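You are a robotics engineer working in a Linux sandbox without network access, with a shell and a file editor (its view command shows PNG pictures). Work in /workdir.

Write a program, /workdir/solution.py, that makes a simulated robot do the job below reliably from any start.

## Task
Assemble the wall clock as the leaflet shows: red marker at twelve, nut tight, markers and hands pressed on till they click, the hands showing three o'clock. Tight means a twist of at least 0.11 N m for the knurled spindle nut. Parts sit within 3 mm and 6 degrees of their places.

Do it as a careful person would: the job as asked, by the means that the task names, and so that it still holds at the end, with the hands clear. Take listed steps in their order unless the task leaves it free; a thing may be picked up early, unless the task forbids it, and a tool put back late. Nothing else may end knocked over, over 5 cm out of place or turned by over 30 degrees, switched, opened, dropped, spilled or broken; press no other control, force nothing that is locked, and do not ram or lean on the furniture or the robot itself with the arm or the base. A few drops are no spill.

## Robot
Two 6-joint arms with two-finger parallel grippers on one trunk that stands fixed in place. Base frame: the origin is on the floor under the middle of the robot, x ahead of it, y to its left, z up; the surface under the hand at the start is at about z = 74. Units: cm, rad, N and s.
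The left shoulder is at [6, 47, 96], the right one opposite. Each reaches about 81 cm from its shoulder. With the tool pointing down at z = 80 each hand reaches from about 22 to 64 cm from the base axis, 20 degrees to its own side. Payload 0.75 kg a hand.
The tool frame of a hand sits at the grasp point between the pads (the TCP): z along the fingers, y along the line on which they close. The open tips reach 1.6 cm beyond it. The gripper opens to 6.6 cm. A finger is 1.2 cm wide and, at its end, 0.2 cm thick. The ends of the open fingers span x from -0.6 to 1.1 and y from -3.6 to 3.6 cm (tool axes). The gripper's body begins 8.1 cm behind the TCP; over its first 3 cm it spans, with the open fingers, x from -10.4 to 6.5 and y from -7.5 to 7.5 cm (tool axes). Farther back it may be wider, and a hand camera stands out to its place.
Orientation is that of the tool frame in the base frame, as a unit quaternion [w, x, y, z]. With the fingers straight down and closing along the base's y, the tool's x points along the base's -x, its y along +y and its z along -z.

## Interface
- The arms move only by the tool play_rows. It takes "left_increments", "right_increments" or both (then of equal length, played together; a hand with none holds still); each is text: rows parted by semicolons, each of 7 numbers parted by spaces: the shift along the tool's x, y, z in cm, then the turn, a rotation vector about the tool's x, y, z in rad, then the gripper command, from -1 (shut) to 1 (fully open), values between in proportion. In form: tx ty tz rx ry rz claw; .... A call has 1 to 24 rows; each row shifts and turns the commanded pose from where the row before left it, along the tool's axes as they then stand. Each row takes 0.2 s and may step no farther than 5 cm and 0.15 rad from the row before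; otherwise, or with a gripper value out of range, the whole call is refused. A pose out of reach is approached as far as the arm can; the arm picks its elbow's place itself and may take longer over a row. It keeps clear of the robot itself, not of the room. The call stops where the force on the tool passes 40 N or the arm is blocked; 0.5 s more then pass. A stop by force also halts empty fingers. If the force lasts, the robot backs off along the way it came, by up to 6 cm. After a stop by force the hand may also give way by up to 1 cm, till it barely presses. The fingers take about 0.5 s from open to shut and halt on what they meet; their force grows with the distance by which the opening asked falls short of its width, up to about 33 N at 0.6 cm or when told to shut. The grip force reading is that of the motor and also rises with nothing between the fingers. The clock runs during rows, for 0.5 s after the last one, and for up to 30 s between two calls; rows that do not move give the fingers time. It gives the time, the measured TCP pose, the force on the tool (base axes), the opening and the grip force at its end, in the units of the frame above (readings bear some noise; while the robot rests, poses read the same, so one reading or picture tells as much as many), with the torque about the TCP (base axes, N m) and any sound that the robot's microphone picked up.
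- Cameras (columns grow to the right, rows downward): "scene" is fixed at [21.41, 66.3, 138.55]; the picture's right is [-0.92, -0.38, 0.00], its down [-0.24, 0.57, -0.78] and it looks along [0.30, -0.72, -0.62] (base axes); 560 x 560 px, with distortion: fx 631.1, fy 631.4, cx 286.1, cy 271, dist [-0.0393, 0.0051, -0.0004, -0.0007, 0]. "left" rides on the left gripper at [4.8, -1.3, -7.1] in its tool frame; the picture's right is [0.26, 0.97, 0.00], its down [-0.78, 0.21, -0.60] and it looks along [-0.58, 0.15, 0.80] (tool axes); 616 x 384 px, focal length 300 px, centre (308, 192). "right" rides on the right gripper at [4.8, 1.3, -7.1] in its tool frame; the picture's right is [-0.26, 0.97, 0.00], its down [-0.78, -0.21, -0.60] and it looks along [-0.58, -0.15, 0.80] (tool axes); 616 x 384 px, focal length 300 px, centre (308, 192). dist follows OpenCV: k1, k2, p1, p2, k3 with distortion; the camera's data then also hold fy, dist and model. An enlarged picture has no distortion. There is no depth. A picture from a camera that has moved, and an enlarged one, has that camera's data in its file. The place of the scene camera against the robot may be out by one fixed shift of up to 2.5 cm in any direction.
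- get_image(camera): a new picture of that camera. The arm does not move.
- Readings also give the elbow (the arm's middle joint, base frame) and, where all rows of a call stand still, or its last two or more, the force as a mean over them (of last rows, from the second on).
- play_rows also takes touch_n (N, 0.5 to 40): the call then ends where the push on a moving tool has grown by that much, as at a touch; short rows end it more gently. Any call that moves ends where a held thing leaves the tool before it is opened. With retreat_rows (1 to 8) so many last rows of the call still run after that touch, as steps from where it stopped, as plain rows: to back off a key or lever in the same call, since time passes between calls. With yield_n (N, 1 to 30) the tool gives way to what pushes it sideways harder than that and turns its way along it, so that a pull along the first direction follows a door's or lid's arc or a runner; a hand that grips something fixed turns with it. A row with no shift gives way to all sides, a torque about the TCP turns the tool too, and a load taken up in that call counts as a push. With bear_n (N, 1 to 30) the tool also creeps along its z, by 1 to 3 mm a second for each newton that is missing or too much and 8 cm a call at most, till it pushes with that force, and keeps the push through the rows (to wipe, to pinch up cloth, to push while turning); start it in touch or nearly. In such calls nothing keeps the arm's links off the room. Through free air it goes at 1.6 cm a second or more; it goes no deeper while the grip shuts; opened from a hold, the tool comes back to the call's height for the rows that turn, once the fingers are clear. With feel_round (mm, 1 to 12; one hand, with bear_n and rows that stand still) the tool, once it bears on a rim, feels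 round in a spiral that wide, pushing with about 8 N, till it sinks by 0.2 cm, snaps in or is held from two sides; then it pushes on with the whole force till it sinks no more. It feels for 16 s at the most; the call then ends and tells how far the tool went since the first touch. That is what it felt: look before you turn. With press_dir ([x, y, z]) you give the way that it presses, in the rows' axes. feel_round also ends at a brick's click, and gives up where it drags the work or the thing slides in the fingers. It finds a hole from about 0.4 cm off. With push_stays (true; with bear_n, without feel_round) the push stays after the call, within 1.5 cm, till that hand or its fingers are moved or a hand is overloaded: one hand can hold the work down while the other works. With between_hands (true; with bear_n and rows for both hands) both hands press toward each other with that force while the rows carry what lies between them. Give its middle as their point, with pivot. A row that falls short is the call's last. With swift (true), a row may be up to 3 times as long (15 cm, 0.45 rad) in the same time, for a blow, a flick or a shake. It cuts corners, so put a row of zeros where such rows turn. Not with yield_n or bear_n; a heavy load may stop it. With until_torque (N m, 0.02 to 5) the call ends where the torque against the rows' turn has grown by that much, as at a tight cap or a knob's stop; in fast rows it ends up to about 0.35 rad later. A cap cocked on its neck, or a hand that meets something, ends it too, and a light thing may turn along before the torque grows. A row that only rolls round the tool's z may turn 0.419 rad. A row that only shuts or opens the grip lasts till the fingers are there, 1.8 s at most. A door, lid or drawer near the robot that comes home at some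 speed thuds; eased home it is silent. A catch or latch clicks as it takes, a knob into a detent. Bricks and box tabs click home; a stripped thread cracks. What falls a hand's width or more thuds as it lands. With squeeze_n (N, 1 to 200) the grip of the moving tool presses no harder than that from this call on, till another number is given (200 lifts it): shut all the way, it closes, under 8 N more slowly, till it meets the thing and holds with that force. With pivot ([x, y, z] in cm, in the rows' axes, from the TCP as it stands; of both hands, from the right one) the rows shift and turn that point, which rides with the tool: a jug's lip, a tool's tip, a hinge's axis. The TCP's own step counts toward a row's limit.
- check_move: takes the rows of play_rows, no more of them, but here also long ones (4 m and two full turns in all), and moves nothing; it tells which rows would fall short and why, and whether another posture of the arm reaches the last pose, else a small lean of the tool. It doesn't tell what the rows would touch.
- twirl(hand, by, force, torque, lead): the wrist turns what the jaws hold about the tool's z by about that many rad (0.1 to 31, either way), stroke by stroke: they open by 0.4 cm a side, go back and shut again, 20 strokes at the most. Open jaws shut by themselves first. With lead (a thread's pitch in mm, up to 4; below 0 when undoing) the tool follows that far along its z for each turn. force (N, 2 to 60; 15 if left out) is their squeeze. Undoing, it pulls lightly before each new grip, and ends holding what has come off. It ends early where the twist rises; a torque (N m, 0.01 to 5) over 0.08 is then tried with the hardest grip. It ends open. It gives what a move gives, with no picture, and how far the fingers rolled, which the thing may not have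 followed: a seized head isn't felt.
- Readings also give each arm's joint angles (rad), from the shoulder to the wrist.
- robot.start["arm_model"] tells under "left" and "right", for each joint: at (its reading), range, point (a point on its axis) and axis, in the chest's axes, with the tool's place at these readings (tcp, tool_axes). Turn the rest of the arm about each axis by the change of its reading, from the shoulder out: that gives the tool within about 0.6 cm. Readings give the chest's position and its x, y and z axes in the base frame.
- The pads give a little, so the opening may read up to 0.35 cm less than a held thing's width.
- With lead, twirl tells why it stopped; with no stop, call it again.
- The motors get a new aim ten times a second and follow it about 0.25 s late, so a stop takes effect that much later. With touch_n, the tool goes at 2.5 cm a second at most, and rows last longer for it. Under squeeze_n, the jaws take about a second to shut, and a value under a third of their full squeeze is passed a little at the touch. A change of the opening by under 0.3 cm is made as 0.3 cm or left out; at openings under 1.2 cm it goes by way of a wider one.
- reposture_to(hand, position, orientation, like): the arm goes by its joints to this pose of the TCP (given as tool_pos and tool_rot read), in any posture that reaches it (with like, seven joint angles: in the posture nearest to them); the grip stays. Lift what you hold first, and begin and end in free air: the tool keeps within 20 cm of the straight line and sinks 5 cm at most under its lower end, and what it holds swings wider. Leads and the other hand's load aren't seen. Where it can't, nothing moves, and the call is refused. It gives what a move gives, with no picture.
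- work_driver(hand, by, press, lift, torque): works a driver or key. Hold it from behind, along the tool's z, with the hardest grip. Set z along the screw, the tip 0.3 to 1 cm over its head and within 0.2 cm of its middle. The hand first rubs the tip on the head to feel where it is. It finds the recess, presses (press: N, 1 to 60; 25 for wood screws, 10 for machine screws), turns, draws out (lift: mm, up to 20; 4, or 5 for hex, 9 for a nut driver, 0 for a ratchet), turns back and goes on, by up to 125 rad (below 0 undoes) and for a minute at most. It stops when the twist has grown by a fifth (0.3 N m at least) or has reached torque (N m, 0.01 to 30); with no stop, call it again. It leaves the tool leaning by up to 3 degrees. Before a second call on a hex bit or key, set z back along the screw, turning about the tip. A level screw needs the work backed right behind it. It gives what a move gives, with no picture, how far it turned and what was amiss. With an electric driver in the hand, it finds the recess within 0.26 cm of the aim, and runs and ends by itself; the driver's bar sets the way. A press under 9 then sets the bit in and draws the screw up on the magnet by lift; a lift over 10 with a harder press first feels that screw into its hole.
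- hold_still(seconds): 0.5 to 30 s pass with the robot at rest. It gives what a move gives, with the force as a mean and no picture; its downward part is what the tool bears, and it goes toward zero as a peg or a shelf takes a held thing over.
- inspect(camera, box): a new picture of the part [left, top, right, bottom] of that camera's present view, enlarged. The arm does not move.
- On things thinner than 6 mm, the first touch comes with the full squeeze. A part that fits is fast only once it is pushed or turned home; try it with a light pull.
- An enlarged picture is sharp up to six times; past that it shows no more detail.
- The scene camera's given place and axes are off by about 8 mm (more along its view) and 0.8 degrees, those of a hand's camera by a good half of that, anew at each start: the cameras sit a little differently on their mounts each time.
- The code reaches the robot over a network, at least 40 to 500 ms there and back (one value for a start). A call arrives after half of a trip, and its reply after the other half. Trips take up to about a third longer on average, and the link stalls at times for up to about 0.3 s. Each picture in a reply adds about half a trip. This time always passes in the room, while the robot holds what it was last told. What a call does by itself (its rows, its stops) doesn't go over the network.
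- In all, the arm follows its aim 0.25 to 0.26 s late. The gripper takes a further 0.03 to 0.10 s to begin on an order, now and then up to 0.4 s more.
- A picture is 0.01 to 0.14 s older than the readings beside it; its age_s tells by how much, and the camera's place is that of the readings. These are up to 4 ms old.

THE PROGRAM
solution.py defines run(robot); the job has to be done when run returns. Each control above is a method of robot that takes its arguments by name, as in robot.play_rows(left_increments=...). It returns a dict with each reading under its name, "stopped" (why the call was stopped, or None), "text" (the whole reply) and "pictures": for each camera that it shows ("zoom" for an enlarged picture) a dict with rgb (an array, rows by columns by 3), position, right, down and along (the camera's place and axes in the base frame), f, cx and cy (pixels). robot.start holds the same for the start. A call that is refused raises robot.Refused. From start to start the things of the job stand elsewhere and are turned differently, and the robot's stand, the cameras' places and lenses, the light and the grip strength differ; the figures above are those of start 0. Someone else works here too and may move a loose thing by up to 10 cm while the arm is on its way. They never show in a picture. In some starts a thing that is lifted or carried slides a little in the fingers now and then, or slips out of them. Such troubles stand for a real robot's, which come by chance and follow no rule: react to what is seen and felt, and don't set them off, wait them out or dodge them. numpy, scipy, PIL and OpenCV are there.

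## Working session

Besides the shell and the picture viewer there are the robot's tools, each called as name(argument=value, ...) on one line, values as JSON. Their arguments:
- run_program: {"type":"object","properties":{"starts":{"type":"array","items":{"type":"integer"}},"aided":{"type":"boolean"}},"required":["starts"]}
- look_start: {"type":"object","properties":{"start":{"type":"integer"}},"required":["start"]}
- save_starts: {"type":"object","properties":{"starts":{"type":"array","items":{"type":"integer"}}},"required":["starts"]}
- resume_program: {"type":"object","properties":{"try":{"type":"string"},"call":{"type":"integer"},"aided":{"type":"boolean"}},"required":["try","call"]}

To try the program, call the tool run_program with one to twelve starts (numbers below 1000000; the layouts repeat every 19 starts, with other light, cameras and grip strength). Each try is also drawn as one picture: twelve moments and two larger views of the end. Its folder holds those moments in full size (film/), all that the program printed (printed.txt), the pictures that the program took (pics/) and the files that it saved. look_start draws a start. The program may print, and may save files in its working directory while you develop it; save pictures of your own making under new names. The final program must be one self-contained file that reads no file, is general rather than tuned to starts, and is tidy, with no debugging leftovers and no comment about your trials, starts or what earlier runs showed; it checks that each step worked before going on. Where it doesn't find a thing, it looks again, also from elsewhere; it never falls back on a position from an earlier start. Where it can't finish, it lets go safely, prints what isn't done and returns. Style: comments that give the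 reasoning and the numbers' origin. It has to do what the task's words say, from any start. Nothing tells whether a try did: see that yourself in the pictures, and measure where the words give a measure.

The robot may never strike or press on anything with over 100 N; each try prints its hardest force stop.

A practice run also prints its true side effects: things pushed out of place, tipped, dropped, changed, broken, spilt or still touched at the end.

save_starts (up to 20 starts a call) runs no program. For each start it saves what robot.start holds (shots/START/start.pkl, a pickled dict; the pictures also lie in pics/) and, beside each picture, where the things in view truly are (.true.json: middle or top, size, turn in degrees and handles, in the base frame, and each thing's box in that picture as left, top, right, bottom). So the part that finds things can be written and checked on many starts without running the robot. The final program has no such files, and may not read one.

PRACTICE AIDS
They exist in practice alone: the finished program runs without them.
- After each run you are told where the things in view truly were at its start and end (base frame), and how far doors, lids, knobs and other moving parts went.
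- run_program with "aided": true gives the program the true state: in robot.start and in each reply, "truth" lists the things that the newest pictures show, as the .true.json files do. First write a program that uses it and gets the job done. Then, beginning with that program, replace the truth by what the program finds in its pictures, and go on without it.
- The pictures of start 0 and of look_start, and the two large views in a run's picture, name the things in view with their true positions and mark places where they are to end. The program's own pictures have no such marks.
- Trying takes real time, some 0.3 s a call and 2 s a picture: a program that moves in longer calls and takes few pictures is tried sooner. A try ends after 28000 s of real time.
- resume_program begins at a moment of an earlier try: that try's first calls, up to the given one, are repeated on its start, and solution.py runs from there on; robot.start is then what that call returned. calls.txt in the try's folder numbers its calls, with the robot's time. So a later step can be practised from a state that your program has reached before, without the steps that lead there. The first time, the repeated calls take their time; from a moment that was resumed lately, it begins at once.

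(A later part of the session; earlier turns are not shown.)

```bash
cd /workdir; cat dev/src/10_geometry* dev/src/20_shapes* dev/src/30_view*
```

```text
import re
from contextlib import suppress

import cv2
import numpy as np
from scipy.optimize import least_squares
from scipy.spatial.transform import Rotation

UP = np.array([0.0, 0.0, 1.0])
rad, deg, norm = np.radians, np.degrees, np.linalg.norm


class Trouble(Exception):
    """A step did not work; the caller looks again and has another go."""


class Lost(Trouble):
    """A part is not where it was thought to be."""


def LOG(*a): pass
def LOGHAND(*a): pass


# --------------------------------------------------------------------------
# Poses: 4 x 4 matrices, in cm
# --------------------------------------------------------------------------

def pose(p=(0, 0, 0), R=None):
    T = np.eye(4)
    T[:3, 3] = p
    if R is not None:
        T[:3, :3] = R
    return T


def turn(axis, angle):
    """A turn by `angle` degrees about axis 0, 1 or 2."""
    c, s = np.cos(rad(angle)), np.sin(rad(angle))
    i, j = (axis + 1) % 3, (axis + 2) % 3
    T = np.eye(4)
    T[i, i], T[i, j], T[j, i], T[j, j] = c, -s, s, c
    return T


def twist(x):
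    """The pose with shift x[:3] and rotation vector x[3:]."""
    return pose(x[:3], Rotation.from_rotvec(x[3:]).as_matrix())


def untwist(T):
    return np.r_[T[:3, 3], Rotation.from_matrix(T[:3, :3]).as_rotvec()]


def inv(T):
    return pose(-T[:3, :3].T @ T[:3, 3], T[:3, :3].T)


def apply(T, points):
    return np.asarray(points, float) @ T[:3, :3].T + T[:3, 3]


def shifted(T, by):
    return pose(by) @ T


def raised(T, by):
    return shifted(T, UP * by)


def heading(v):
    return deg(np.arctan2(v[1], v[0]))


def wrap(angle, period=360):
    return (angle + period / 2) % period - period / 2


def angle_between(a, b):
    return deg(np.arccos(np.clip(a @ b / norm(a) / norm(b), -1, 1)))


def pointing(yaw, tilt=0.0, lean=0.0):
    """Fingers down, the camera on the side away from heading `yaw`.

    With tilt > 0 the fingers point ahead along that heading, which brings the
    camera low; with tilt < 0 the block opposite the camera comes low. `lean`
    tips the closing line out of the level.
    """
    return turn(2, yaw) @ turn(0, lean) @ turn(1, 180 - tilt)


def box(x, y, z):
    return np.array([[a, b, c] for a in x for b in y for c in z], float)


def drum(*rings):
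    """Points of a convex turned piece, from (radius, z) rings."""
    a = np.linspace(0, 2 * np.pi, 40, endpoint=False)
    return np.vstack([np.c_[r * np.cos(a), r * np.sin(a), z + 0 * a] for r, z in rings])
# --------------------------------------------------------------------------
# Shapes, as convex pieces; all measured in enlarged pictures
# --------------------------------------------------------------------------

DIAL_RADIUS, DIAL_HEIGHT, SOCKET_RING = 11.0, 2.6, 9.0
PEG = 1.0                     # the length of a marker's peg

# Hue (degrees from red) and saturation of the parts under white light.
HUES = {"red": (0, 0.75), "orange": (22, 0.68), "brass": (41, 0.53), "yellow": (49, 0.65),
        "green": (128, 0.43), "teal": (178, 0.5), "blue": (-135, 0.62), "wood": (34, 0.18)}
EDGE = 0.15                   # a clear edge: this fall in likeness within two pixels


def block(*rings):
    """Points of a convex square piece, from (half width, z) rings."""
    return np.vstack([box([-half, half], [-half, half], [z]) for half, z in rings])


def blade(*stations):
    """Points of a clock hand's blade, from (x, half width) stations."""
    return np.vstack([box([x], [-half, half], [0.1, 0.25]) for x, half in stations])


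# A marker's origin is under its head, that of the others under the middle of
# the hole; z is up when fitted, and the hands point along x.
SHAPES = {
    "round": [drum((0.75, 0), (0.8, 0.05), (0.8, 1.25), (0.65, 1.4)),
              drum((0.3, -1.0), (0.39, -0.9), (0.39, 0))],
    "square": [block((0.8, 0), (0.9, 0.1), (0.9, 1.33), (0.83, 1.4)),
               block((0.4, -1.0), (0.49, -0.9), (0.49, 0))],
    "rosette": [drum((2.2, 0), (2.2, 0.7), (2.1, 0.8))],
    "nut": [drum((1.08, 0), (1.18, 0.1), (1.18, 0.85), (1.08, 0.95))],
    "hour hand": [drum((0.7, 0), (0.7, 0.9)), blade((0, 0.46), (4.2, 0.3), (5.0, 0.01)),
                  blade((-1.9, 0.35), (0, 0.35))],
    "minute hand": [drum((0.7, 0), (0.7, 1.1), (0.6, 1.2)), blade((0, 0.36), (6.8, 0.24), (7.6, 0.01)),
                    blade((-2.0, 0.27), (0, 0.27))],
}


def fingers(width, length=3.0):
    """The fingers' last cm in the grip frame (origin between the very tips)."""
    bulge = 0.19 if length <= 3 else 0.34
    return [np.vstack([box([-0.5, 0.5], side * (width / 2 + np.array([-0.01, 0.16])), [0]),
                       box([-0.5 - 0.353 * length, 0.5 + bulge * length],
                           side * (width / 2 + np.array([0.097 * length, 0.16 + 0.452 * length])),
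                           [-length])]) for side in (-1, 1)]


def skin(corners_a, corners_b, step):
    """Points `step` apart over the faces of a piece that tapers from one outline to another."""
    def ring(corners):
        return np.vstack([np.linspace(a, b, int(norm(b - a) / step) + 1, endpoint=False)
                          for a, b in zip(corners, np.roll(corners, -1, 0))])
    rings = int(norm(corners_b - corners_a, axis=1).max() / step) + 2
    return np.vstack([ring(corners) for corners in np.linspace(corners_a, corners_b, rings)])


def bar(outline, half, step=1.2):
    """The skin of a bar along y, from its outline in x and z."""
    return skin(*(np.array([[x, y, z] for x, z in outline]) for y in (-half, half)), step)


# The gripper's bulk, measured in the scene camera's pictures: the camera, the
# fingers' rail, and the block that stands out opposite the camera.
BODY = np.vstack([bar([(3.4, -8.0), (5.2, -8.6), (6.2, -9.8), (4.6, -11)], 3.5),
                  bar([(2.7, -9), (-2.2, -9), (-2.2, -12), (2.7, -12)], 7.5, 2),
                  bar([(-2.2, -9.6), (-10.7, -11.1), (-12.3, -13.7), (-8, -15.8)], 2.3)])
FINGER = np.vstack([skin(*fingers(0)[1].reshape(2, 4, 3)[:, [0, 1, 3, 2]], 0.3),
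                    skin(*np.array([[[x, y, z] for x, y in ((x0, y0), (x0, y1), (x1, y1), (x1, y0))]
                                    for x0, x1, y0, y1, z in ((-1.6, 1.1, 0.3, 1.5, -3),
                                                              (-3.1, 2.7, 0.6, 2.9, -6.7))]), 0.7)])


def finger_skin(width):
    one = FINGER + [0, width / 2, 0]
    return np.vstack([one, one * [1, -1, 1]])
# --------------------------------------------------------------------------
# Pictures, and fitting the outline of a known shape to them
# --------------------------------------------------------------------------

class View:
    """A picture, the pose of its camera, and the pixels that the hand hides."""

    def __init__(self, picture, camera, white=1.0):
        self.rgb, self.white = picture["rgb"], white
        self.f = picture["f"]
        # The given centre counts from the picture's edge, arrays from the
        # middle of the first pixel.
        self.centre = np.array([picture["cx"], picture["cy"]]) - 0.5
        self.camera = camera
        self.hidden = np.zeros(self.rgb.shape[:2], np.uint8)
        self.screens = []         # slabs behind which an outline can't be seen
        self.maps = {}

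    def project(self, points):
        c = (np.asarray(points) - self.camera[:3, 3]) @ self.camera[:3, :3]
        return c[..., :2] / np.maximum(c[..., 2:], 0.3) * self.f + self.centre

    def on_plane(self, uv, plane):
        """Where pixels' rays meet z = 0 of the frame `plane`, in that frame."""
        T = inv(plane) @ self.camera
        uv = (np.atleast_2d(uv) - self.centre) / self.f
        rays = np.c_[uv, np.ones(len(uv))] @ T[:3, :3].T
        return T[:3, 3] - rays * T[2, 3] / np.minimum(rays[:, 2:], -1e-3)

    def cover(self, pieces, T, margin):
        """The mask of convex pieces at pose T, grown by `margin` pixels."""
        mask = np.zeros_like(self.hidden)
        for piece in pieces:
            hull = cv2.convexHull(np.round(self.project(apply(T, piece))).astype(np.int32))
            cv2.fillConvexPoly(mask, hull, 1)
            if margin >= 1:
                cv2.polylines(mask, [hull], True, 1, int(2 * margin))
        return mask

    def shows(self, uv):
        u, v = np.round(np.atleast_2d(uv)).astype(int).T
        h, w = self.hidden.shape
        inside = (u > 1) & (v > 1) & (u < w - 2) & (v < h - 2)
        return inside & (self.hidden[v.clip(0, h - 1), u.clip(0, w - 1)] == 0)

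    def flat(self, plane, half, scale, image=None):
        """The picture laid onto a square of `plane`, and where that is valid.

        Columns follow the plane's x and rows its -y, `scale` pixels to the cm.
        """
        n = int(2 * half * scale)
        x, y = np.meshgrid(np.arange(n) / scale - half, half - np.arange(n) / scale)
        uv = self.project(apply(plane, np.dstack([x, y, 0 * x]))).astype(np.float32)
        image = self.rgb if image is None else image
        return (cv2.remap(image, uv, None, cv2.INTER_LINEAR),
                cv2.remap(1 - self.hidden, uv, None, cv2.INTER_NEAREST))

    def smooth(self):
        """The picture with the light's tint and the worst of the grain taken out."""
        if "smooth" not in self.maps:
            self.maps["smooth"] = cv2.GaussianBlur(np.float32(self.rgb / self.white), (0, 0), 0.8)
        return self.maps["smooth"]

    def likeness(self, colour):
        """Per pixel, about 1 on a thing of this colour and 0 on the board."""
        if colour not in self.maps:
            rgb = self.smooth()
            grey = rgb.mean(2)
            if colour == "black":
                # By ratio, so that an edge counts the same in shadow.
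                like = -np.log((grey + 8) / np.median(grey[self.hidden == 0] + 8))
            else:
                hue, saturation = HUES[colour]
                tint = rgb @ (np.array([2, -1, -1]) / 6 ** 0.5 + 1j * np.array([0, 1, -1]) / 2 ** 0.5)
                tint *= np.exp(-1j * rad(hue)) / (grey + 20) / saturation
                like = np.maximum(tint.real - 1.5 * np.abs(tint.imag), 0)
            self.maps[colour] = like.astype(np.float32)
        return self.maps[colour]


def outline(view, pieces, T, step=3.0):
    """Visible points of a shape's outline (its own frame), pixels and normals."""
    hulls = []
    for piece in pieces:
        uv = view.project(apply(T, piece))
        ring = cv2.convexHull(uv.astype(np.float32), returnPoints=False)[:, 0]
        side = np.roll(uv[ring], -1, 0) - uv[ring]
        length = norm(side, axis=1) + 1e-9
        hulls.append((piece[ring], uv[ring], length, side[:, ::-1] * [1, -1] / length[:, None]))
    found = []
    for k, (corners, _, length, normals) in enumerate(hulls):
        ends = np.cumsum(length)
        at = np.arange(step / 2, min(ends[-1], 4000), step)
        i = np.searchsorted(ends, at)
        share = 1 - (ends[i] - at) / length[i]
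        points = corners[i] + share[:, None] * (np.roll(corners, -1, 0)[i] - corners[i])
        uv, n = view.project(apply(T, points)), normals[i]
        keep = view.shows(uv)
        if view.screens:
            sight = np.linspace(apply(T, points), view.camera[:3, 3], 60)[1:5].reshape(-1, 3)
            keep &= signed_distance(*gaps(sight, view.screens)).min(0).reshape(4, -1).min(0) > 0
        for j, (_, other, _, out) in enumerate(hulls):
            if j != k:
                keep &= ((uv + 2 * n) @ out.T - (other * out).sum(1)).max(1) > 0
        found.append(np.c_[points, uv, n][keep])
    found = np.vstack(found)
    return found[:, :3], found[:, 3:5], found[:, 5:]


def falls(image, uv, normals, reach):
    """How far the image falls within two pixels, at each pixel within `reach` along the normals."""
    steps = np.arange(-reach - 1, reach + 2)
    at = (uv[:, None] + steps[:, None] * normals[:, None]).astype(np.float32)
    values = cv2.remap(image, at, None, cv2.INTER_LINEAR, borderMode=cv2.BORDER_REPLICATE)
    return values[:, :-2] - values[:, 2:]


def find_edges(view, colour, uv, normals, reach):
    """How far along the normals the colour ends, and how clearly (0 to 1)."""
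    profile = falls(view.likeness(colour), uv, normals, reach)
    k = (profile * (1 - 0.5 * (np.arange(-reach, reach + 1) / reach) ** 2)).argmax(1)
    each = np.arange(len(k))
    # Likeness is not linear in the light, which shifts its edges by a pixel;
    # the steepest change in the picture itself is the true place.
    steep = norm(falls(view.smooth(), uv + (k - reach)[:, None] * normals, normals, 3), axis=2)
    j = steep[:, 1:-1].argmax(1) + 1
    a, b, c = (steep[each, j + d] for d in (-1, 0, 1))
    between = np.clip((a - c) / np.minimum(2 * (a - 2 * b + c), -1e-6), -1, 1)
    return k - reach + j - 3 + between, np.clip(profile[each, k] / EDGE, 0, 1)


def outline_score(sights, colour, T):
    """The share of the outline (0 to 1) that lies on an edge of that colour."""
    hits = []
    for view, pieces in sights:
        _, uv, normals = outline(view, pieces, T)
        if len(uv):
            hits += list(np.clip(falls(view.likeness(colour), uv, normals, 2).max(1) / EDGE, 0, 1))
    # A short stretch of outline fits many things.
    return np.sum(hits) / max(len(hits), 60)


def fit_outline(sights, colour, T, slack, reaches=(10, 7, 4, 3, 2), prior=None):
    """Move a shape from pose T till its outline lies on the pictures' edges.

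    `sights` are pairs of a view and the convex pieces that it shows. `slack` tells how far it is expected to be from `prior` (T if not given):
    three shifts in cm and three turns in degrees, about the axes of the frame
    that T is given in. Gauss-Newton, with wrong edges weighted down.
    """
    slack = np.r_[slack[:3], rad(slack[3:])] + 1e-5
    prior = T if prior is None else prior
    for reach in reaches:
        off = np.r_[T[:3, 3] - prior[:3, 3], untwist(T @ inv(prior))[3:]]
        rows, wanted, weights = [], [], []
        for view, pieces in sights:
            points, uv, normals = outline(view, pieces, T)
            if not len(uv):
                continue
            offsets, clear = find_edges(view, colour, uv, normals, reach)
            wanted.append(offsets)
            # Neighbouring points share their errors: 40 count as independent.
            weights.append(clear ** 2 * min(1, 40 / len(uv)))
            arms = points @ T[:3, :3].T
            moves = [e + 0 * arms for e in np.eye(3)] + [np.cross(e, arms) for e in np.eye(3)]
            rows.append(np.stack([((view.project(arms + T[:3, 3] + 1e-3 * m) - uv) * normals).sum(1)
                                  for m in moves], 1) * 1e3)
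        if not rows:
            break
        J, e, w = np.vstack(rows), np.concatenate(wanted), np.concatenate(weights)
        x = np.zeros(6)
        for spread in (reach, reach / 2, reach / 4, reach / 4):
            trust = w / (1 + ((e - J @ x) / spread) ** 2) ** 2
            x = np.linalg.solve((J.T * trust) @ J + np.diag(slack ** -2),
                                (J.T * trust) @ e - off / slack ** 2)
        T = pose(T[:3, 3] + x[:3], twist(x)[:3, :3] @ T[:3, :3])
    return T
```

```bash
cd /workdir; cat dev/src/40_arm* dev/src/45_room*
```

```text
# --------------------------------------------------------------------------
# The arms
# --------------------------------------------------------------------------

# Link lengths and the upper arm's kink, from robot.start["arm_model"].
UPPER, KINK, FORE, HAND = np.hypot(30, 6), np.arctan2(6, 30), 30.0, 20.0

# The joints' ranges less a margin, narrowed so that the elbow never gets
# straight (0.2) nor the wrist flat (0): there the arm no longer follows.
JOINT_LOW = np.array([-2.0, -1.7, 0.5, -2.3, 0.33, -2.9])
JOINT_HIGH = np.array([2.0, 1.15, 2.95, 2.3, 2.08, 2.9])

ROW_SHIFT, ROW_TURN = 4.0, 0.14       # a row may step 5 cm and 0.15 rad
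FULL_WIDTH = 6.6
TOUCH = 9.0                           # N; on the way down friction alone reads up to 7
SHOULDER = np.eye(6)[1]               # this way the shoulder lowers the arm
# N m per rad that a joint lags its command, measured with the fingertips on the table.
STIFFNESS = np.array([300, 220, 450, 150, 280, 100])


def forward(shoulder, q):
    q = deg(q)
    T = pose(shoulder) @ turn(2, q[0]) @ turn(1, q[1] + deg(KINK)) @ pose(UP * UPPER)
    T = T @ turn(1, q[2] - deg(KINK)) @ pose(UP * FORE)
    return T @ turn(2, q[3]) @ turn(1, q[4]) @ turn(2, q[5]) @ pose(UP * HAND)


def inverse(shoulder, T):
    """Joint angles for one pose or many, elbow up; out of reach it comes out straight."""
    x, y, z = (T[..., :3, 3] - HAND * T[..., :3, 2] - shoulder).T
    swing, out = np.arctan2(y, x), np.hypot(x, y)
    far = np.hypot(out, z)
    upper = np.arctan2(out, z) - np.arccos(np.minimum(1, (UPPER ** 2 + far ** 2 - FORE ** 2) / (2 * UPPER * far)))
    fore = np.arctan2(out - UPPER * np.sin(upper), z - UPPER * np.cos(upper))
    # M is the tool's orientation in the forearm's axes.
    M = Rotation.from_euler("ZY", np.array([swing, fore]).T).inv().as_matrix() @ T[..., :3, :3]
    return np.array([swing, upper - KINK, fore - upper + KINK, np.arctan2(M[..., 1, 2], M[..., 0, 2]),
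                     np.arccos(M[..., 2, 2].clip(-1, 1)), np.arctan2(M[..., 2, 1], -M[..., 2, 0])]).T


class Arm:
    """One arm, told where its fingertips are truly to go.

    The readings are off by some degrees. They are put right by `errors`: six
    joint offsets, a shift of the shoulder and the camera's seat on the wrist,
    which calibrate() finds. `eye` is the camera's pose in the grip frame: the
    tool's axes, with the origin between the ends of the fingers.
    """

    def __init__(self, robot, side):
        self.robot, self.side = robot, side
        self.sign = 1 if side == "left" else -1
        self.shoulder = np.add(robot.start["chest position"], robot.start["arm_model"][side]["point"][1])
        self.errors = np.zeros(15)
        self.claw, self.sounds = 1.0, []
        self.take(robot.start)
        self.aim, self.anchored = self.tool, False
        self.mount = inv(self.tool) @ self.camera_of(robot.start["pictures"][side])
        # The brightest third of the first picture is mostly the white table.
        rgb = robot.start["pictures"][side]["rgb"].astype(float)
        light = rgb[rgb.mean(2) > np.percentile(rgb.mean(2), 70)]
        self.white = np.median(light / light.mean(1, keepdims=True), axis=0)
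        self.eye = shifted(self.mount, [-0.2, 0, -1.55])

    def take(self, reply):
        self.reply = reply
        w, x, y, z = reply[self.side + "_tool_rot"]
        self.tool = pose(reply[self.side + "_tool_pos"], Rotation.from_quat([x, y, z, w]).as_matrix())
        self.width = reply[self.side + "_gripper_width"]
        self.force = np.array(reply[self.side + "_force"])
        self.sounds += re.findall("heard: (.*)", reply["text"])

    @staticmethod
    def camera_of(picture):
        axes = np.c_[picture["right"], picture["down"], picture["along"]]
        return pose(picture["position"], Rotation.from_matrix(axes).as_matrix())

    def posture(self):
        return inverse(self.shoulder, self.tool)

    def camera(self, q=None, errors=None):
        """Where the camera truly is, now or at the joint readings q."""
        q = self.posture() if q is None else q
        e = self.errors if errors is None else errors
        return forward(self.shoulder + e[6:9], q + e[:6]) @ twist(e[9:]) @ self.mount

    def grip(self, q=None):
        return self.camera(q) @ inv(self.eye)

    def roll_axis(self):
        """Where the last joint's axis passes between the pads, in the grip frame."""
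        tool = self.eye @ inv(twist(self.errors[9:]) @ self.mount)
        return tool[:3, 3] - tool[:3, 2] * (tool[2, 3] + 0.3)

    def joints(self, grip):
        """The joint readings that bring the grip frame to this pose."""
        e = self.errors
        tool = grip @ self.eye @ inv(twist(e[9:]) @ self.mount)
        return inverse(self.shoulder + e[6:9], tool) - e[:6]

    def reaches(self, grips):
        q = self.joints(grips)
        return ((q > JOINT_LOW) & (q < JOINT_HIGH)).all(-1)

    def strain(self, grips, hover):
        """How awkward it is to work at these poses, coming from `hover` cm above.

        Near a straight elbow or a flat wrist a small step takes a large turn
        of the joints, and the hand jumps by millimetres.
        """
        cost = 0.2 * (1 - grips[..., 2, 2] ** 2)
        for poses in (grips, raised(grips, hover)):
            _, _, elbow, _, wrist, roll = self.joints(poses).T
            cost = cost + np.where(self.reaches(poses), 2 * np.maximum(1.0 - elbow, 0)
                                   + 2 * np.maximum(0.65 - wrist, 0) + 0.02 * np.abs(roll), np.inf)
        return cost

    def play(self, aims, **options):
        """Command these tool poses, a row each; False if that was stopped."""
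        rows = []
        for aim in aims:
            step = untwist(inv(self.aim) @ aim)
            most = 0.41 if norm(step[:5]) < 1e-6 else 0.148       # a pure roll may be longer
            for left in range(int(max(norm(step[:3]) / 4.9, norm(step[3:]) / most)) + 1, 0, -1):
                step = untwist(inv(self.aim) @ aim) / left
                rows.append(" ".join(f"{v:.5f}" for v in [*step, self.claw]))
                self.aim = self.aim @ twist(step)
        for first in range(0, len(rows), 24):
            text = ";".join(rows[first:first + 24])
            self.take(self.robot.play_rows(**{self.side + "_increments": text}, **options))
            if self.reply["stopped"]:
                self.aim, self.anchored = self.tool, False
                return False
        return True

    def anchor(self):
        """Rows add to a command that can't be read; in free air, set it outright."""
        if not self.anchored:
            x, y, z, w = Rotation.from_matrix(self.aim[:3, :3]).as_quat()
            self.take(self.robot.reposture_to(hand=self.side, position=self.aim[:3, 3].tolist(),
                                              orientation=[w, x, y, z],
                                              like=self.reply[self.side + "_joint angles"]))
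            self.anchored = True

    def swing(self, stops):
        """Go by the joints through these postures, so the wrist never turns over."""
        path = []
        for a, b in zip(stops, stops[1:]):
            for n in range(2, 100):
                aims = [forward(self.shoulder, q) for q in np.linspace(a, b, n)]
                steps = np.array([untwist(inv(p) @ q) for p, q in zip(aims, aims[1:])])
                if norm(steps[:, :3], axis=1).max() < ROW_SHIFT and norm(steps[:, 3:], axis=1).max() < ROW_TURN:
                    break
            path += aims[1:]
        return self.play(path + path[-1:])

    def slide(self, grip, step=1.0, **options):
        """Go straight to a pose, `step` cm a row.

        The command moves by what is still missing, so that whatever the soft
        joints lag behind it is made good.
        """
        wanted = forward(self.shoulder, self.joints(grip))
        shift, spin = (wanted - self.tool)[:3, 3], untwist(wanted @ inv(self.tool))[3:]
        n = int(max(norm(shift) / step, norm(spin) / 0.1)) + 1
        return self.play([pose(self.aim[:3, 3] + k * shift,
                               Rotation.from_rotvec(k * spin).as_matrix() @ self.aim[:3, :3])
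                          for k in np.arange(1, n + 1) / n], **options)

    def lift(self, by):
        """Go straight up.

        The shoulder sticks till its command is some 0.05 rad ahead. It gets
        that lead first, or the other joints would drag the hand sideways.
        """
        lead = -0.05 * norm((self.tool[:3, 3] - self.shoulder)[:2]) / 55
        n = int(by / 0.7) + 2
        return self.play([forward(self.shoulder, inverse(self.shoulder, raised(self.tool, h)) + lead * SHOULDER)
                          for h in np.linspace(0, by, n)])

    def steer(self, grip, point, height, step=0.5, **options):
        """One step down toward `height` above a pose, and to right over it.

        What counts is where `point` (grip frame) gets to. Its last millimetres
        sideways are made by the wrist alone, whose joints stick the least; and
        the hand never goes up, as the shoulder would not follow.
        """
        miss = apply(grip, point) - apply(self.grip(), point)
        sink = min(miss[2] + height, 0)
        miss[2] = 0
        if norm(miss) > 0.4:
            return self.slide(raised(grip, self.height_over(grip, point) + sink), step, **options)
        wrist, along = self.aim[:3, 3] - HAND * self.aim[:3, 2], self.aim[:3, 2]
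        miss[2] = -miss @ along / min(along[2], -0.6)
        spin = np.cross(along, miss) / (HAND + 1.5 + point[2])
        n = int(-sink / step) + 1
        return self.play([pose(wrist + k * sink * UP, Rotation.from_rotvec(min(1, k * n) * spin).as_matrix())
                          @ shifted(self.aim, -wrist) for k in np.arange(1, n + 1) / n], **options)

    def lower(self, grip, point, height=0.0, within=0.08):
        """Come down to `height` over a pose; False if it met something first.

        The shoulder moves in jumps of up to 0.45 cm, so the last step is made
        no shorter than that, and the last 0.15 cm are not insisted on.
        """
        for _ in range(12):
            left = self.height_over(grip, point) - height
            if self.force[2] > TOUCH or left < 0.15 and self.off_line(grip, point) < within:
                break
            stay = left if left < 0.15 else 0 if left < 0.9 else max(0.55, 0.45 * left)
            if not self.steer(grip, point, height + stay):
                raise Trouble(self.reply["stopped"])
        return self.height_over(grip, point) - height < 0.25

    def roll(self, angle, step, **options):
        """Let the fingers go where `claw` says, then turn the last joint alone; False if stopped."""
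        n = int(abs(angle) / step) + 1
        return self.play([self.aim @ turn(2, deg(angle) * k / n) for k in range(n + 1)], **options)

    def push(self, force):
        """One step toward pushing straight down with `force` N.

        A command that simply lies lower would shove sideways nearly as hard,
        so each joint is given the lead that its share of the force calls for.
        """
        q, tip = self.posture(), [0, 0, 1.5]
        levers = np.array([apply(forward(self.shoulder, q + d), tip) - apply(forward(self.shoulder, q), tip)
                           for d in np.eye(6) * 1e-4]) / 1e-2
        lead = 0.8 * levers @ (self.force - force * UP) / STIFFNESS
        return self.play([forward(self.shoulder, inverse(self.shoulder, self.aim) + lead)] * 2)

    def height_over(self, grip, point):
        return (apply(self.grip(), point) - apply(grip, point))[2]

    def off_line(self, grip, point):
        return norm((apply(self.grip(), point) - apply(grip, point))[:2])

    def set_claw(self, width):
        self.claw = float(np.clip(2 * width / FULL_WIDTH - 1, -1, 1))

    def open_to(self, width, **options):
        self.set_claw(width)
        self.play([self.aim], **options)

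    def look(self, points=None):
        """A picture; with `points`, enlarged round them if that is worth it."""
        box = None
        if points is not None:
            picture = self.robot.start["pictures"][self.side]
            size = np.array(picture["rgb"].shape[1::-1])
            uv = View(picture, self.camera()).project(points)
            # Past six times an enlargement shows no more.
            half = size / 2 * np.clip(np.max(np.ptp(uv, axis=0) / size), 1 / 6, 1)
            middle = np.clip((uv.min(0) + uv.max(0)) / 2, half, size - half)
            if half[0] < 0.45 * size[0]:
                box = [int(round(v)) for v in (*(middle - half), *(middle + half))]
        if box:
            picture = self.robot.inspect(camera=self.side, box=box)["pictures"]["zoom"]
        else:
            picture = self.robot.get_image(camera=self.side)["pictures"][self.side]
        # The arm creeps, so the picture's own pose is the better reading.
        self.tool = self.camera_of(picture) @ inv(self.mount)
        view = View(picture, self.camera(), self.white)
        view.posture = self.posture()
        view.hidden = view.cover(fingers(self.width, 6.7), self.grip(), view.f / 150)
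        return view

    def facing(self, point, distance, yaw, tilt, above=0.0):
        """The grip pose from which the camera sees `point` that far off.

        The point comes `above` degrees over the picture's middle, where the
        fingers hide less.
        """
        T = pointing(yaw, tilt)
        ray = apply(self.eye, distance * np.array([0, -np.sin(rad(above)), np.cos(rad(above))]))
        return pose(point - T[:3, :3] @ ray, T[:3, :3])

    def find_fingers(self):
        """Measure `eye` from the fingers' outline at three openings."""
        sights = []
        for width in (1.6, 4.0, FULL_WIDTH):
            self.open_to(width)
            self.play([self.aim] * 2)
            view = self.look(apply(self.grip(), box([-2, 2], [-4.5, 4.5], [0])))
            view.camera, view.hidden = self.eye, 0 * view.hidden
            sights.append((view, fingers(self.width)))
        # The camera sits up to 0.8 cm off its drawing, so begin all round.
        fits = [fit_outline(sights, "black", pose([x, y, 0]), [1, 1, 1, 1, 1, 1], (30, 16, 8), np.eye(4))
                for x in (-0.6, 0, 0.6) for y in (-0.6, 0, 0.6)]
        T = max(fits, key=lambda T: outline_score(sights, "black", T))
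        T = fit_outline(sights, "black", T, [1, 1, 1, 1, 1, 1], prior=np.eye(4))
        self.debug = sights, T, outline_score(sights, "black", T)
        self.eye = inv(T) @ self.eye
# --------------------------------------------------------------------------
# What is in the way
# --------------------------------------------------------------------------

def slab(T, half_x, half_y, radius=0.0):
    """An obstacle: all that lies under a rounded rectangle in the plane z = 0 of T."""
    return np.r_[inv(T)[:3].ravel(), half_x, half_y, radius]


def bounds(points):
    """The level slab that holds these points: round or square, whichever is smaller."""
    flat, top = np.float32(points[:, :2]), points[:, 2].max()
    middle, radius = cv2.minEnclosingCircle(flat)
    (x, y), (length, width), yaw = cv2.minAreaRect(flat)
    if np.pi * radius ** 2 < length * width:
        return slab(pose([*middle, top]), 0, 0, radius)
    return slab(pose([x, y, top]) @ turn(2, yaw), length / 2, width / 2)


def gaps(points, slabs):
    """For each slab and point, how far the point is beside it and over it."""
    slabs = np.array(slabs)
    frames = slabs[:, :12].reshape(-1, 3, 4)
    x, y, over = (frames[:, :, :3] @ np.atleast_2d(points).T + frames[:, :, 3:]).swapaxes(0, 1)
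    u, v = np.abs(x) - slabs[:, 12:13], np.abs(y) - slabs[:, 13:14]
    return signed_distance(u, v) - slabs[:, 14:], over


def signed_distance(u, v):
    """How far a point lies outside the corner u, v < 0; below 0 inside it."""
    return np.sqrt(np.maximum(u, 0) ** 2 + np.maximum(v, 0) ** 2) + np.minimum(np.maximum(u, v), 0)


def clearance(points, slabs):
    """The least distance from the points to the slabs; below 0 inside one."""
    return signed_distance(*gaps(points, slabs)).min()


def ground(point, slabs, margin=0.0):
    """The height of the highest slab, grown by `margin`, at a point's x and y."""
    beside, over = gaps(point, slabs)
    return point[2] - over[beside < margin].min()
```

```bash
cd /workdir; cat dev/src/50_dial* dev/src/55_parts* dev/src/60_cell*
```

```text
# --------------------------------------------------------------------------
# The dial
# --------------------------------------------------------------------------

SQUARE_HOURS = {"blue": 9, "green": 6, "yellow": 3, "red": 12}      # as the leaflet shows


# Where the parts on the spindle sit when fitted, in the dial's frame.
SEATS = {"rosette": np.eye(4), "nut": pose(UP * 1.2),
         "hour hand": pose(UP * 1.87) @ turn(2, -90), "minute hand": pose(UP * 2.88)}


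def socket(hour):
    """A socket's mouth in the dial's frame: z up from the face, x toward twelve."""
    return turn(2, -30 * hour) @ pose([SOCKET_RING, 0, 0])


def fit_points(view, points, uv, T):
    """The pose near T at which these points fall on these pixels, and their misses."""
    def misses(x):
        return (view.project(apply(T @ twist(x), points)) - uv).ravel()
    fit = least_squares(misses, np.zeros(6), loss="soft_l1", f_scale=0.5, x_scale=[1, 1, 1, 0.1, 0.1, 0.1])
    return T @ twist(fit.x), norm(fit.fun.reshape(-1, 2), axis=1)


def dark_spots(view):
    """Middles of the compact dark spots that lie on a bright ground."""
    bright = view.rgb.max(2).astype(np.float32)
    white = np.percentile(bright, 97)
    size = int(view.f * 0.15) | 1
    ground = cv2.morphologyEx(cv2.GaussianBlur(bright, (0, 0), 1), cv2.MORPH_CLOSE, np.ones((size, size)))
    dark = ((bright < 0.6 * ground) & (ground > 0.7 * white)).astype(np.uint8)
    spots = []
    for contour in cv2.findContours(dark, cv2.RETR_LIST, cv2.CHAIN_APPROX_NONE)[0]:
        hull = cv2.convexHull(contour)
        m = cv2.moments(hull)
        if m["m00"] > 25 and cv2.contourArea(contour) > 0.85 * m["m00"] and view.shows(hull[:, 0]).all():
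            spots.append([m["m10"] / m["m00"], m["m01"] / m["m00"]])
    return np.array(spots).reshape(-1, 2)


def find_sockets(view, level):
    """The dial's pose, but for whole hours, from its ring of empty sockets."""
    uv = dark_spots(view)
    if len(uv) < 8:
        return None, 0
    spots = view.on_plane(uv, pose(UP * level))
    ring = np.array([socket(hour)[:3, 3] for hour in range(12)])
    best = (0, None, None)
    # Try each pair of spots as neighbours (4.7 cm apart) or as next but one (9 cm).
    for a in spots:
        for b in spots:
            for hour in (1, 2):
                side = ring[hour] - ring[0]
                if abs(norm(b - a) / norm(side) - 1) < 0.2:
                    R = turn(2, heading(b - a) - heading(side))
                    scale = norm(b - a) / norm(side)
                    T = pose(a - apply(R, scale * ring[0])) @ R
                    gaps = norm(apply(T, scale * ring)[:, None] - spots, axis=2)
                    score = np.maximum(1.5 - gaps.min(1), 0).sum()
                    if score > best[0]:
                        best = (score, raised(T, level), gaps)
    _, T, gaps = best
    if T is None or (gaps.min(1) < 1.5).sum() < 7:
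        return None, 0
    hours, nearest = np.flatnonzero(gaps.min(1) < 1.5), gaps.argmin(1)
    for _ in range(3):
        T, misses = fit_points(view, ring[hours], uv[nearest[hours]], T)
        gaps = norm(view.project(apply(T, ring))[:, None] - uv, axis=2)
        hours, nearest = np.flatnonzero(gaps.min(1) < view.f / 200), gaps.argmin(1)
        if len(hours) < 7:
            return None, 0
    return T, len(hours)


class Dial:
    """The dial, known again by its terrazzo pattern once markers fill its sockets."""

    HALF, SCALE = 12, 20          # the map spans 24 cm at 0.5 mm a pixel

    def __init__(self, view, T):
        # Numerals stand 6.4 cm out, at the quarters only. All are of one
        # height, so the two figures of "12" spread the widest.
        flat, valid = view.flat(T, self.HALF, self.SCALE)
        bright = flat.max(2)
        y, x = np.nonzero((bright < 0.68 * np.median(bright[100:-100, 100:-100])) & (valid > 0))
        spots = self.from_map(np.c_[x, y])
        ink = [spots[norm(spots - socket(hour)[:3, 3] * 6.4 / SOCKET_RING, axis=1) < 1.4]
               for hour in range(12)]
        quarters = max((range(k, 12, 3) for k in range(3)), key=lambda hours: min(len(ink[h]) for h in hours))
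        if min(len(ink[hour]) for hour in quarters) < 60:
            raise Trouble("the numerals are not all in view")
        *_, (second, _), (widest, twelve) = sorted((ink[hour].var(0).sum(), hour) for hour in quarters)
        if widest < 1.25 * second:
            raise Trouble("no numeral is clearly the twelve")
        self.pose = T @ turn(2, -30 * twelve)
        self.points, self.looks = self.features(view, self.pose, DIAL_RADIUS - 0.5)

    def from_map(self, uv, half=HALF):
        uv = np.reshape(uv, (-1, 2)) / self.SCALE
        return np.c_[uv[:, 0] - half, half - uv[:, 1], np.zeros(len(uv))]

    def features(self, view, T, radius):
        half = int(radius) + 2
        flat, valid = view.flat(T, half, self.SCALE)
        # The chips are pale; each one's darkest colour channel shows it best.
        keys, looks = cv2.SIFT_create(contrastThreshold=0.02, enable_precise_upscale=True).detectAndCompute(
            flat.min(2), cv2.erode(valid, np.ones((7, 7))))
        if not keys:
            return np.zeros((0, 3)), None
        points = self.from_map([key.pt for key in keys], half)
        inside = norm(points, axis=1) < radius
        return points[inside], looks[inside]

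    def locate(self, view):
        """The dial's pose as this view shows it, or None."""
        T = self.pose
        # First search wide, as it may have been moved; then lay the picture
        # on the pose found, where the pattern has its true shape.
        for radius, miss in ((DIAL_RADIUS + 6, 0.6), (DIAL_RADIUS, 0.15)):
            points, looks = self.features(view, T, radius)
            if len(points) < 15:
                return None
            pairs = np.array([(a.trainIdx, a.queryIdx) for a, b in
                              cv2.BFMatcher().knnMatch(looks, self.looks, k=2)
                              if a.distance < 0.8 * b.distance]).reshape(-1, 2)
            if len(pairs) < 15:
                return None
            known, seen = self.points[pairs[:, 0]], points[pairs[:, 1]]
            _, agree = cv2.findHomography(known[:, :2], seen[:, :2], cv2.RANSAC, miss)
            agree = agree[:, 0] > 0
            if agree.sum() < 15:
                return None
            uv = view.project(apply(T, seen[agree]))
            (x, y), spin = self.rigid(known[agree], seen[agree])
            T, misses = fit_points(view, known[agree], uv, T @ pose([x, y, 0]) @ turn(2, spin))
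        self.debug = agree.sum(), np.median(misses)
        return T if np.median(misses) < view.f / 200 else None

    @staticmethod
    def rigid(a, b):
        a, b = a[:, 0] + 1j * a[:, 1], b[:, 0] + 1j * b[:, 1]
        spin = np.angle(np.vdot(a - a.mean(), b - b.mean()))
        shift = b.mean() - a.mean() * np.exp(1j * spin)
        return (shift.real, shift.imag), deg(spin)
# --------------------------------------------------------------------------
# The parts: how they can lie, how they are told apart, how they are held
# --------------------------------------------------------------------------

MARKERS, HANDS = ("round", "square"), ("hour hand", "minute hand")
KINDS = {"black": ("round", "hour hand"), "red": ("square",), "yellow": ("square",), "green": ("square",),
         "blue": ("square",), "orange": ("rosette",), "brass": ("nut",), "teal": ("minute hand",)}
# Outline scores from which a shape counts as seen: anywhere, and where it is expected.
SURE, LIKELY = 0.68, 0.52


class Part:
    """A part, where it is (None while that is not known) and the views that say so."""

    def __init__(self, kind, colour):
        self.kind, self.colour = kind, colour
        self.name = f"{colour} {kind}" + " marker" * (kind in MARKERS)
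        self.pieces = SHAPES[kind]
        self.width, self.height = np.ptp(self.pieces[0], axis=0)[1:]
        self.pose, self.views, self.fitted = None, [], False

    def middle(self, T=None):
        """The middle of the head, disc or hub."""
        return apply(self.pose if T is None else T, UP * self.height / 2)

    def points(self, T=None):
        return apply(self.pose if T is None else T, np.vstack(self.pieces))

    def slabs(self):
        return [bounds(apply(self.pose, piece)) for piece in self.pieces]

    def lying(self, floor, yaw):
        """Its pose when it lies by itself with its middle over the point `floor`."""
        if self.kind not in MARKERS:
            return pose(floor) @ turn(2, yaw)
        return (pose(floor + UP * self.width / 2) @ turn(2, yaw) @ turn(1, 90)
                @ pose(-UP * self.height / 2))

    def standing(self, floor, yaw):
        """A marker's pose on the flat end of its peg; it takes a tilt of 11 degrees to topple."""
        return pose(floor + UP * PEG) @ turn(2, yaw)

    def spins(self):
        """The turns about its axis that leave it looking the same."""
        step = 360 if self.kind in HANDS else 90 if self.kind == "square" else 15
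        return np.array([turn(2, angle) for angle in range(0, 360, step)])

    def holds(self, cramped=False):
        """The ways to hold it: grip pose in its frame, and what each is worth less."""
        beyond = pose(UP * 0.3)           # the tips pass the gripped spot by this much
        if self.kind in MARKERS and cramped:
            # Against a wall: off its middle, and with one finger passing it closely.
            grips = ([pose(UP * z) @ pointing(0, tilt) for z, tilts in ((0.25, (100, 125)), (1.2, (55, 80)))
                      for tilt in (*tilts, *-np.array(tilts))]
                     + [pose([x, 0, 0.2]) @ turn(0, side) @ turn(1, tilt)
                        for side in (-90, 90) for x in (-0.4, 0.4) for tilt in (-25, 0, 25)])
            return [(grip @ pose([0, y, 0.3]), 0.9 + 2 * abs(y)) for grip in grips for y in (-0.22, 0, 0.22)]
        if self.kind in MARKERS:
            # A lying marker is stood up by taking it aslant and setting it
            # down aslant, the two slants making 90 degrees. The wider angles
            # only shift it, as does a hold between head and peg's end.
            sides = (20, 30, 40, 46, 50, 54, 70, 90, 110, 130, -40, -70, -90, -110, -140)
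            return ([(pose(UP * 0.82) @ pointing(0, tilt) @ beyond, 0.0) for tilt in sides]
                    + [(pose(UP * 0.2) @ turn(0, side) @ turn(1, tilt) @ beyond, 0.6)
                       for side in (-90, 90) for tilt in (-25, 0, 25)])
        holds = []
        for yaw in range(0, 360, 15) if self.kind in HANDS else [0]:
            # The tips stay over a hand's blade, unless they pass on both sides of it.
            high = self.kind in HANDS and abs(wrap(yaw, 180)) > 15
            for tilt in (-20, 0, 10, 20, 30, 38, 46):
                z = (0.42 if high else 0.17) + 0.3 * np.cos(rad(tilt)) + 0.5 * abs(np.sin(rad(tilt)))
                holds.append((pose(UP * z) @ pointing(yaw, tilt) @ beyond, 0.2 * high))
        return holds

    def grip_width(self, hold):
        """How wide it is between the fingers."""
        return np.ptp(np.vstack(self.pieces)[:, 2]) if abs(hold[2, 1]) > 0.7 else self.width

    def fit(self, views, T, slack, reaches=(20, 10, 6, 4, 3, 2)):
        """Its pose near T by these views, and the outline score there."""
        sights = [(view, self.pieces) for view in views]
        T = fit_outline(sights, self.colour, T, slack, reaches)
        if self.kind == "round" and abs(T[2, 2]) < 0.7:
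            # Its roll can't be seen; keep y level, as the fingers will close along it.
            T = T @ turn(2, heading(T[2, :2]) + 180)
        return outline_score(sights, self.colour, T), T

    def see(self, view):
        """Refine its pose by one more view; False if that doesn't show it there."""
        score, T = self.fit([view], self.pose, [0.5, 0.5, 0.03, 0.5, 0.5, 15], (40, 20, 10, 6, 4, 3, 2))
        if self.views:
            # Two views tell height and tilt too, unless it has moved between them.
            views = self.views[-2:] + [view]
            _, both = self.fit(views, self.pose, [1, 1, 1, 10, 10, 15], (60, 40, 20, 10, 6, 4, 3, 2))
            scores = [outline_score([(v, self.pieces)], self.colour, both) for v in views]
            if min(scores) > LIKELY and scores[-1] > score - 0.1:
                self.pose, self.views = both, views
                return True
        if score > LIKELY:
            self.pose, self.views = T, [view]
        return score > LIKELY

    def recognise(self, view, uv, supports):
        """Try each way it could rest under pixel `uv`; the best score and pose."""
        poses = []
        for level in supports["levels"]:
            floor = view.on_plane(uv, pose(UP * (level + self.height / 2)))[0] + UP * level
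            low, high = (ground(floor, supports["slabs"], margin) for margin in (-0.7, 0.7))
            on_post = self.kind not in MARKERS and level == supports["post"]
            if on_post or min(abs(level - low), abs(level - high)) < 0.2:
                turns = range(0, 360, 30) if self.kind in MARKERS + HANDS else [0]
                poses += [self.lying(floor, yaw) for yaw in turns]
                if self.kind in MARKERS:
                    # It may stand in a rack's hole, or else on its peg or its head.
                    ends = ([np.eye(4)] if level == supports["rack"] else
                            [pose(UP * PEG), pose(UP * self.height) @ turn(0, 180)])
                    for end in ends:
                        floor = view.on_plane(uv, pose(UP * (level + self.middle(end)[2])))[0] + UP * level
                        poses += [pose(floor) @ turn(2, yaw) @ end
                                  for yaw in ((0, 30, 60) if self.kind == "square" else [0])]
        slack = [0.5, 0.5, 0.03, 0.5, 0.5, 20]
        rough = sorted((self.fit([view], T, slack, (30, 15, 8, 4)) for T in poses), key=lambda fit: -fit[0])
        # One view hardly tells the height; in doubt a part is on its post.
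        return max((self.fit([view], T, slack, (8, 4, 3, 2)) for _, T in rough[:5]), default=(0, None),
                   key=lambda fit: fit[0] + 0.05 * (abs(fit[1][2, 3] - supports["post"]) < 0.15))


def disc(size):
    return cv2.getStructuringElement(cv2.MORPH_ELLIPSE, (int(size) | 1, int(size) | 1))


def spots(view, colour, width, level):
    """Points at `level` where there is a patch of this colour, about `width` across."""
    plane, half, scale = pose([*view.camera[:2, 3], level]), 32, 8
    like, valid = view.flat(plane, half, scale, view.likeness(colour))
    # Drop what is under 1.1 cm across (holes, blades, chips) or over 6 cm.
    like = cv2.morphologyEx(cv2.GaussianBlur(like, (0, 0), 1.5), cv2.MORPH_OPEN, disc(1.1 * scale))
    like -= cv2.morphologyEx(like, cv2.MORPH_OPEN, disc(6 * scale))
    like = cv2.filter2D(like, -1, disc(width * scale) / disc(width * scale).sum())
    # The parts stand out by 0.5 or more.
    peaks = (like == cv2.dilate(like, disc(2.4 * scale))) & (like > 0.42)
    v, u = np.nonzero(peaks & (cv2.erode(valid, disc(3 * scale)) > 0))
    return apply(plane, np.c_[u / scale - half, half - v / scale, 0 * u])
# --------------------------------------------------------------------------
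# Getting about, and getting to know the arms
# --------------------------------------------------------------------------

TABLE = 74.0
# The work board with its two racks, in the board's frame: z up from its top,
# x away from the robot. Some parts wait on posts.
BOARD, BOARD_HALF = 0.9, (17.1, 40.25)
RACK, RACK_HALF, RACK_PLACES = 1.5, (4.8, 7.5), ((-4.8, 24.0), (-4.8, -23.45))
POST = 1.0
SPINDLE = 3.7
PLATFORM = slab(pose([-35.5, 0, TABLE + 8]), 50, 100)       # the robot stands on it


class Cell:
    """The arms and all that is known of the things round them."""

    def __init__(self, robot):
        self.robot = robot
        self.arms = [Arm(robot, "left"), Arm(robot, "right")]
        self.level = TABLE + BOARD
        self.dial = self.board = None
        self.posts, self.random = [], np.random.default_rng(0)
        self.parts = ([Part("square", colour) for colour in SQUARE_HOURS] + [Part("round", "black") for _ in range(8)]
                      + [Part("rosette", "orange"), Part("nut", "brass"),
                         Part("hour hand", "black"), Part("minute hand", "teal")])

    def supports(self):
        """All that a part may rest on."""
        return ([slab(pose(UP * (self.level - BOARD)), 500, 500), slab(self.board, *BOARD_HALF),
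                 slab(self.dial.pose, 0, 0, DIAL_RADIUS)]
                + [slab(self.board @ pose([*place, RACK]), *RACK_HALF) for place in RACK_PLACES])

    def obstacles(self, without=None):
        if self.board is None:
            return [slab(pose(UP * (self.level + 9)), 500, 500)]
        leaflet = slab(self.board @ pose([BOARD_HALF[0] + 2, 0, 0]) @ turn(1, -72), 30, 60)
        return (self.supports() + [PLATFORM, leaflet, slab(self.dial.pose @ pose(UP * SPINDLE), 0, 0, 0.3)]
                + [bounds(apply(self.board, post)) for post in self.posts]
                + [s for part in self.parts if part is not without and part.pose is not None for s in part.slabs()])

    def travel(self, arm, grip, load=np.zeros((0, 3))):
        """Take the hand to a pose in free air, in an arc as high as need be."""
        for other in self.arms:
            if other is not arm and other.sign * other.tool[1, 3] < 33:
                self.park(other)
        self.arc(arm, arm.joints(grip), load)

    def arc(self, arm, goal, load=np.zeros((0, 3))):
        arm.anchor()
        start = inverse(arm.shoulder, arm.aim)
        hull, slabs = np.vstack([BODY, finger_skin(arm.width), load]), self.obstacles()

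        def room(q):
            return clearance(apply(arm.grip(q), hull), slabs)

        # The arm cuts corners and sags, so on the way it needs more room than at rest.
        needed = 3.0 if np.abs(goal - start).max() > 0.3 else min(2.0, room(start), room(goal)) - 0.3
        for lift in np.arange(0, 0.6, 0.05):
            up = -lift * SHOULDER
            if min(room(q + up) for q in np.linspace(start, goal, 14)) > needed:
                break
        # Always arrive from above: the shoulder then lags by a known 0.008 rad.
        stops = [start, start + up, goal + up - 0.06 * SHOULDER, goal - 0.008 * SHOULDER]
        if not arm.swing(stops if lift else stops[1:]):
            raise Trouble(f"the {arm.side} arm was stopped on its way: {arm.reply['stopped']}")

    def park(self, arm):
        self.arc(arm, arm.joints(pose([36, arm.sign * 44, self.level + 24]) @ pointing(0)))

    def viewpoints(self, arm, point, distances, tilts, above=10.0, room=2.0):
        """Poses in reach and in the clear from which the camera faces `point`."""
        hull, slabs = np.vstack([BODY, finger_skin(FULL_WIDTH)]), self.obstacles()
        grips = np.array([arm.facing(point, distance, yaw, tilt, above)
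                          for distance in distances for tilt in tilts for yaw in range(0, 360, 20)])
        return [grip for grip in grips[arm.reaches(grips)] if clearance(apply(grip, hull), slabs) > room]

    @staticmethod
    def nearest(arm, grips):
        return min(grips, key=lambda grip: norm(arm.joints(grip) - arm.posture()))

    def move_board(self, T):
        for part in self.parts:
            if part.pose is not None and not part.fitted:
                part.pose, part.views = T @ inv(self.board) @ part.pose, []
        self.board = T

    def follow_dial(self, view):
        """Take the dial's pose from this view, if it shows it; what is fitted goes along."""
        T = self.dial.locate(view)
        if T is None:
            return False
        for part in self.parts:
            if part.fitted:
                part.pose = T @ inv(self.dial.pose) @ part.pose
        self.dial.pose = T
        return True

    def find_dial(self):
        """Search the table for the ring of sockets, and map the dial from right above."""
        face = self.level + DIAL_HEIGHT
        for arm in self.arms[::-1]:
            for x, y in ((44, 0), (44, -14), (44, 14), (32, 0), (56, 0), (44, -28), (44, 28)):
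                middle = np.array([x, y, face])
                for attempt in range(4):
                    grips = self.viewpoints(arm, middle, [36], [-25], 12)
                    if not grips:
                        break
                    grips.sort(key=lambda grip: norm(arm.joints(grip) - arm.posture()))
                    self.travel(arm, grips[min(attempt // 2 * 2, len(grips) - 1)])
                    view = arm.look(apply(pose(middle), drum((DIAL_RADIUS + 2, 0))) if attempt else None)
                    T, count = find_sockets(view, face)
                    if T is None:
                        break
                    middle = T[:3, 3]
                    if attempt and count >= 10:
                        with suppress(Trouble):
                            self.dial = Dial(view, T)
                            return
        raise Trouble("the dial was not found")

    def dial_sightings(self, arm, count):
        """The dial as seen from postures that differ as much as they can."""
        grips = self.viewpoints(arm, self.dial.pose[:3, 3], [20, 27, 34], [-45, -25, -5, 12, 28])
        postures = np.array([arm.joints(grip) for grip in grips])
        # The big joints have the smaller sweeps, so they count for more.
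        scaled = postures * [4, 3, 2, 1.5, 1.5, 0.7]
        chosen = [0]
        while len(chosen) <= count:
            chosen.append(norm(scaled[:, None] - scaled[chosen], axis=2).min(1).argmax())
        left, sightings = [grips[k] for k in chosen[1:]], []
        while left:
            left.sort(key=lambda grip: np.abs(arm.joints(grip) - arm.posture()).max())
            self.travel(arm, left.pop(0))
            view = arm.look(apply(self.dial.pose, drum((DIAL_RADIUS + 2, 0))))
            T = self.dial.locate(view)
            if T is not None:
                sightings.append((view.posture, inv(view.camera) @ T))
        return sightings

    def calibrate(self):
        """Find the errors of both arms' readings: those that make the dial stand still."""
        sightings = [self.dial_sightings(arm, 12) for arm in self.arms]
        self.sightings = sightings
        spread = np.r_[[0.03] * 6, [0.5] * 3, [0.5] * 3, [0.03] * 3]

        def misses(x):
            dial = inv(self.dial.pose @ twist(x[30:]))
            # A sighting is good to about 0.4 mm and 0.1 degree.
            return np.concatenate(
                [untwist(dial @ arm.camera(q, e) @ seen) / np.repeat([0.04, rad(0.1)], 3)
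                 for arm, e, own in zip(self.arms, x[:30].reshape(2, 15), sightings) for q, seen in own]
                + [x[:30] / np.tile(spread, 2)])

        fit = least_squares(misses, np.zeros(36), x_scale="jac")
        fit = least_squares(misses, fit.x, x_scale="jac", loss="soft_l1", f_scale=2)
        self.dial.pose = self.dial.pose @ twist(fit.x[30:])
        for arm, errors in zip(self.arms, fit.x[:30].reshape(2, 15)):
            arm.errors = errors
        self.level = self.dial.pose[2, 3] - DIAL_HEIGHT
        self.misfit = fit.fun[:-30].reshape(-1, 6)
```

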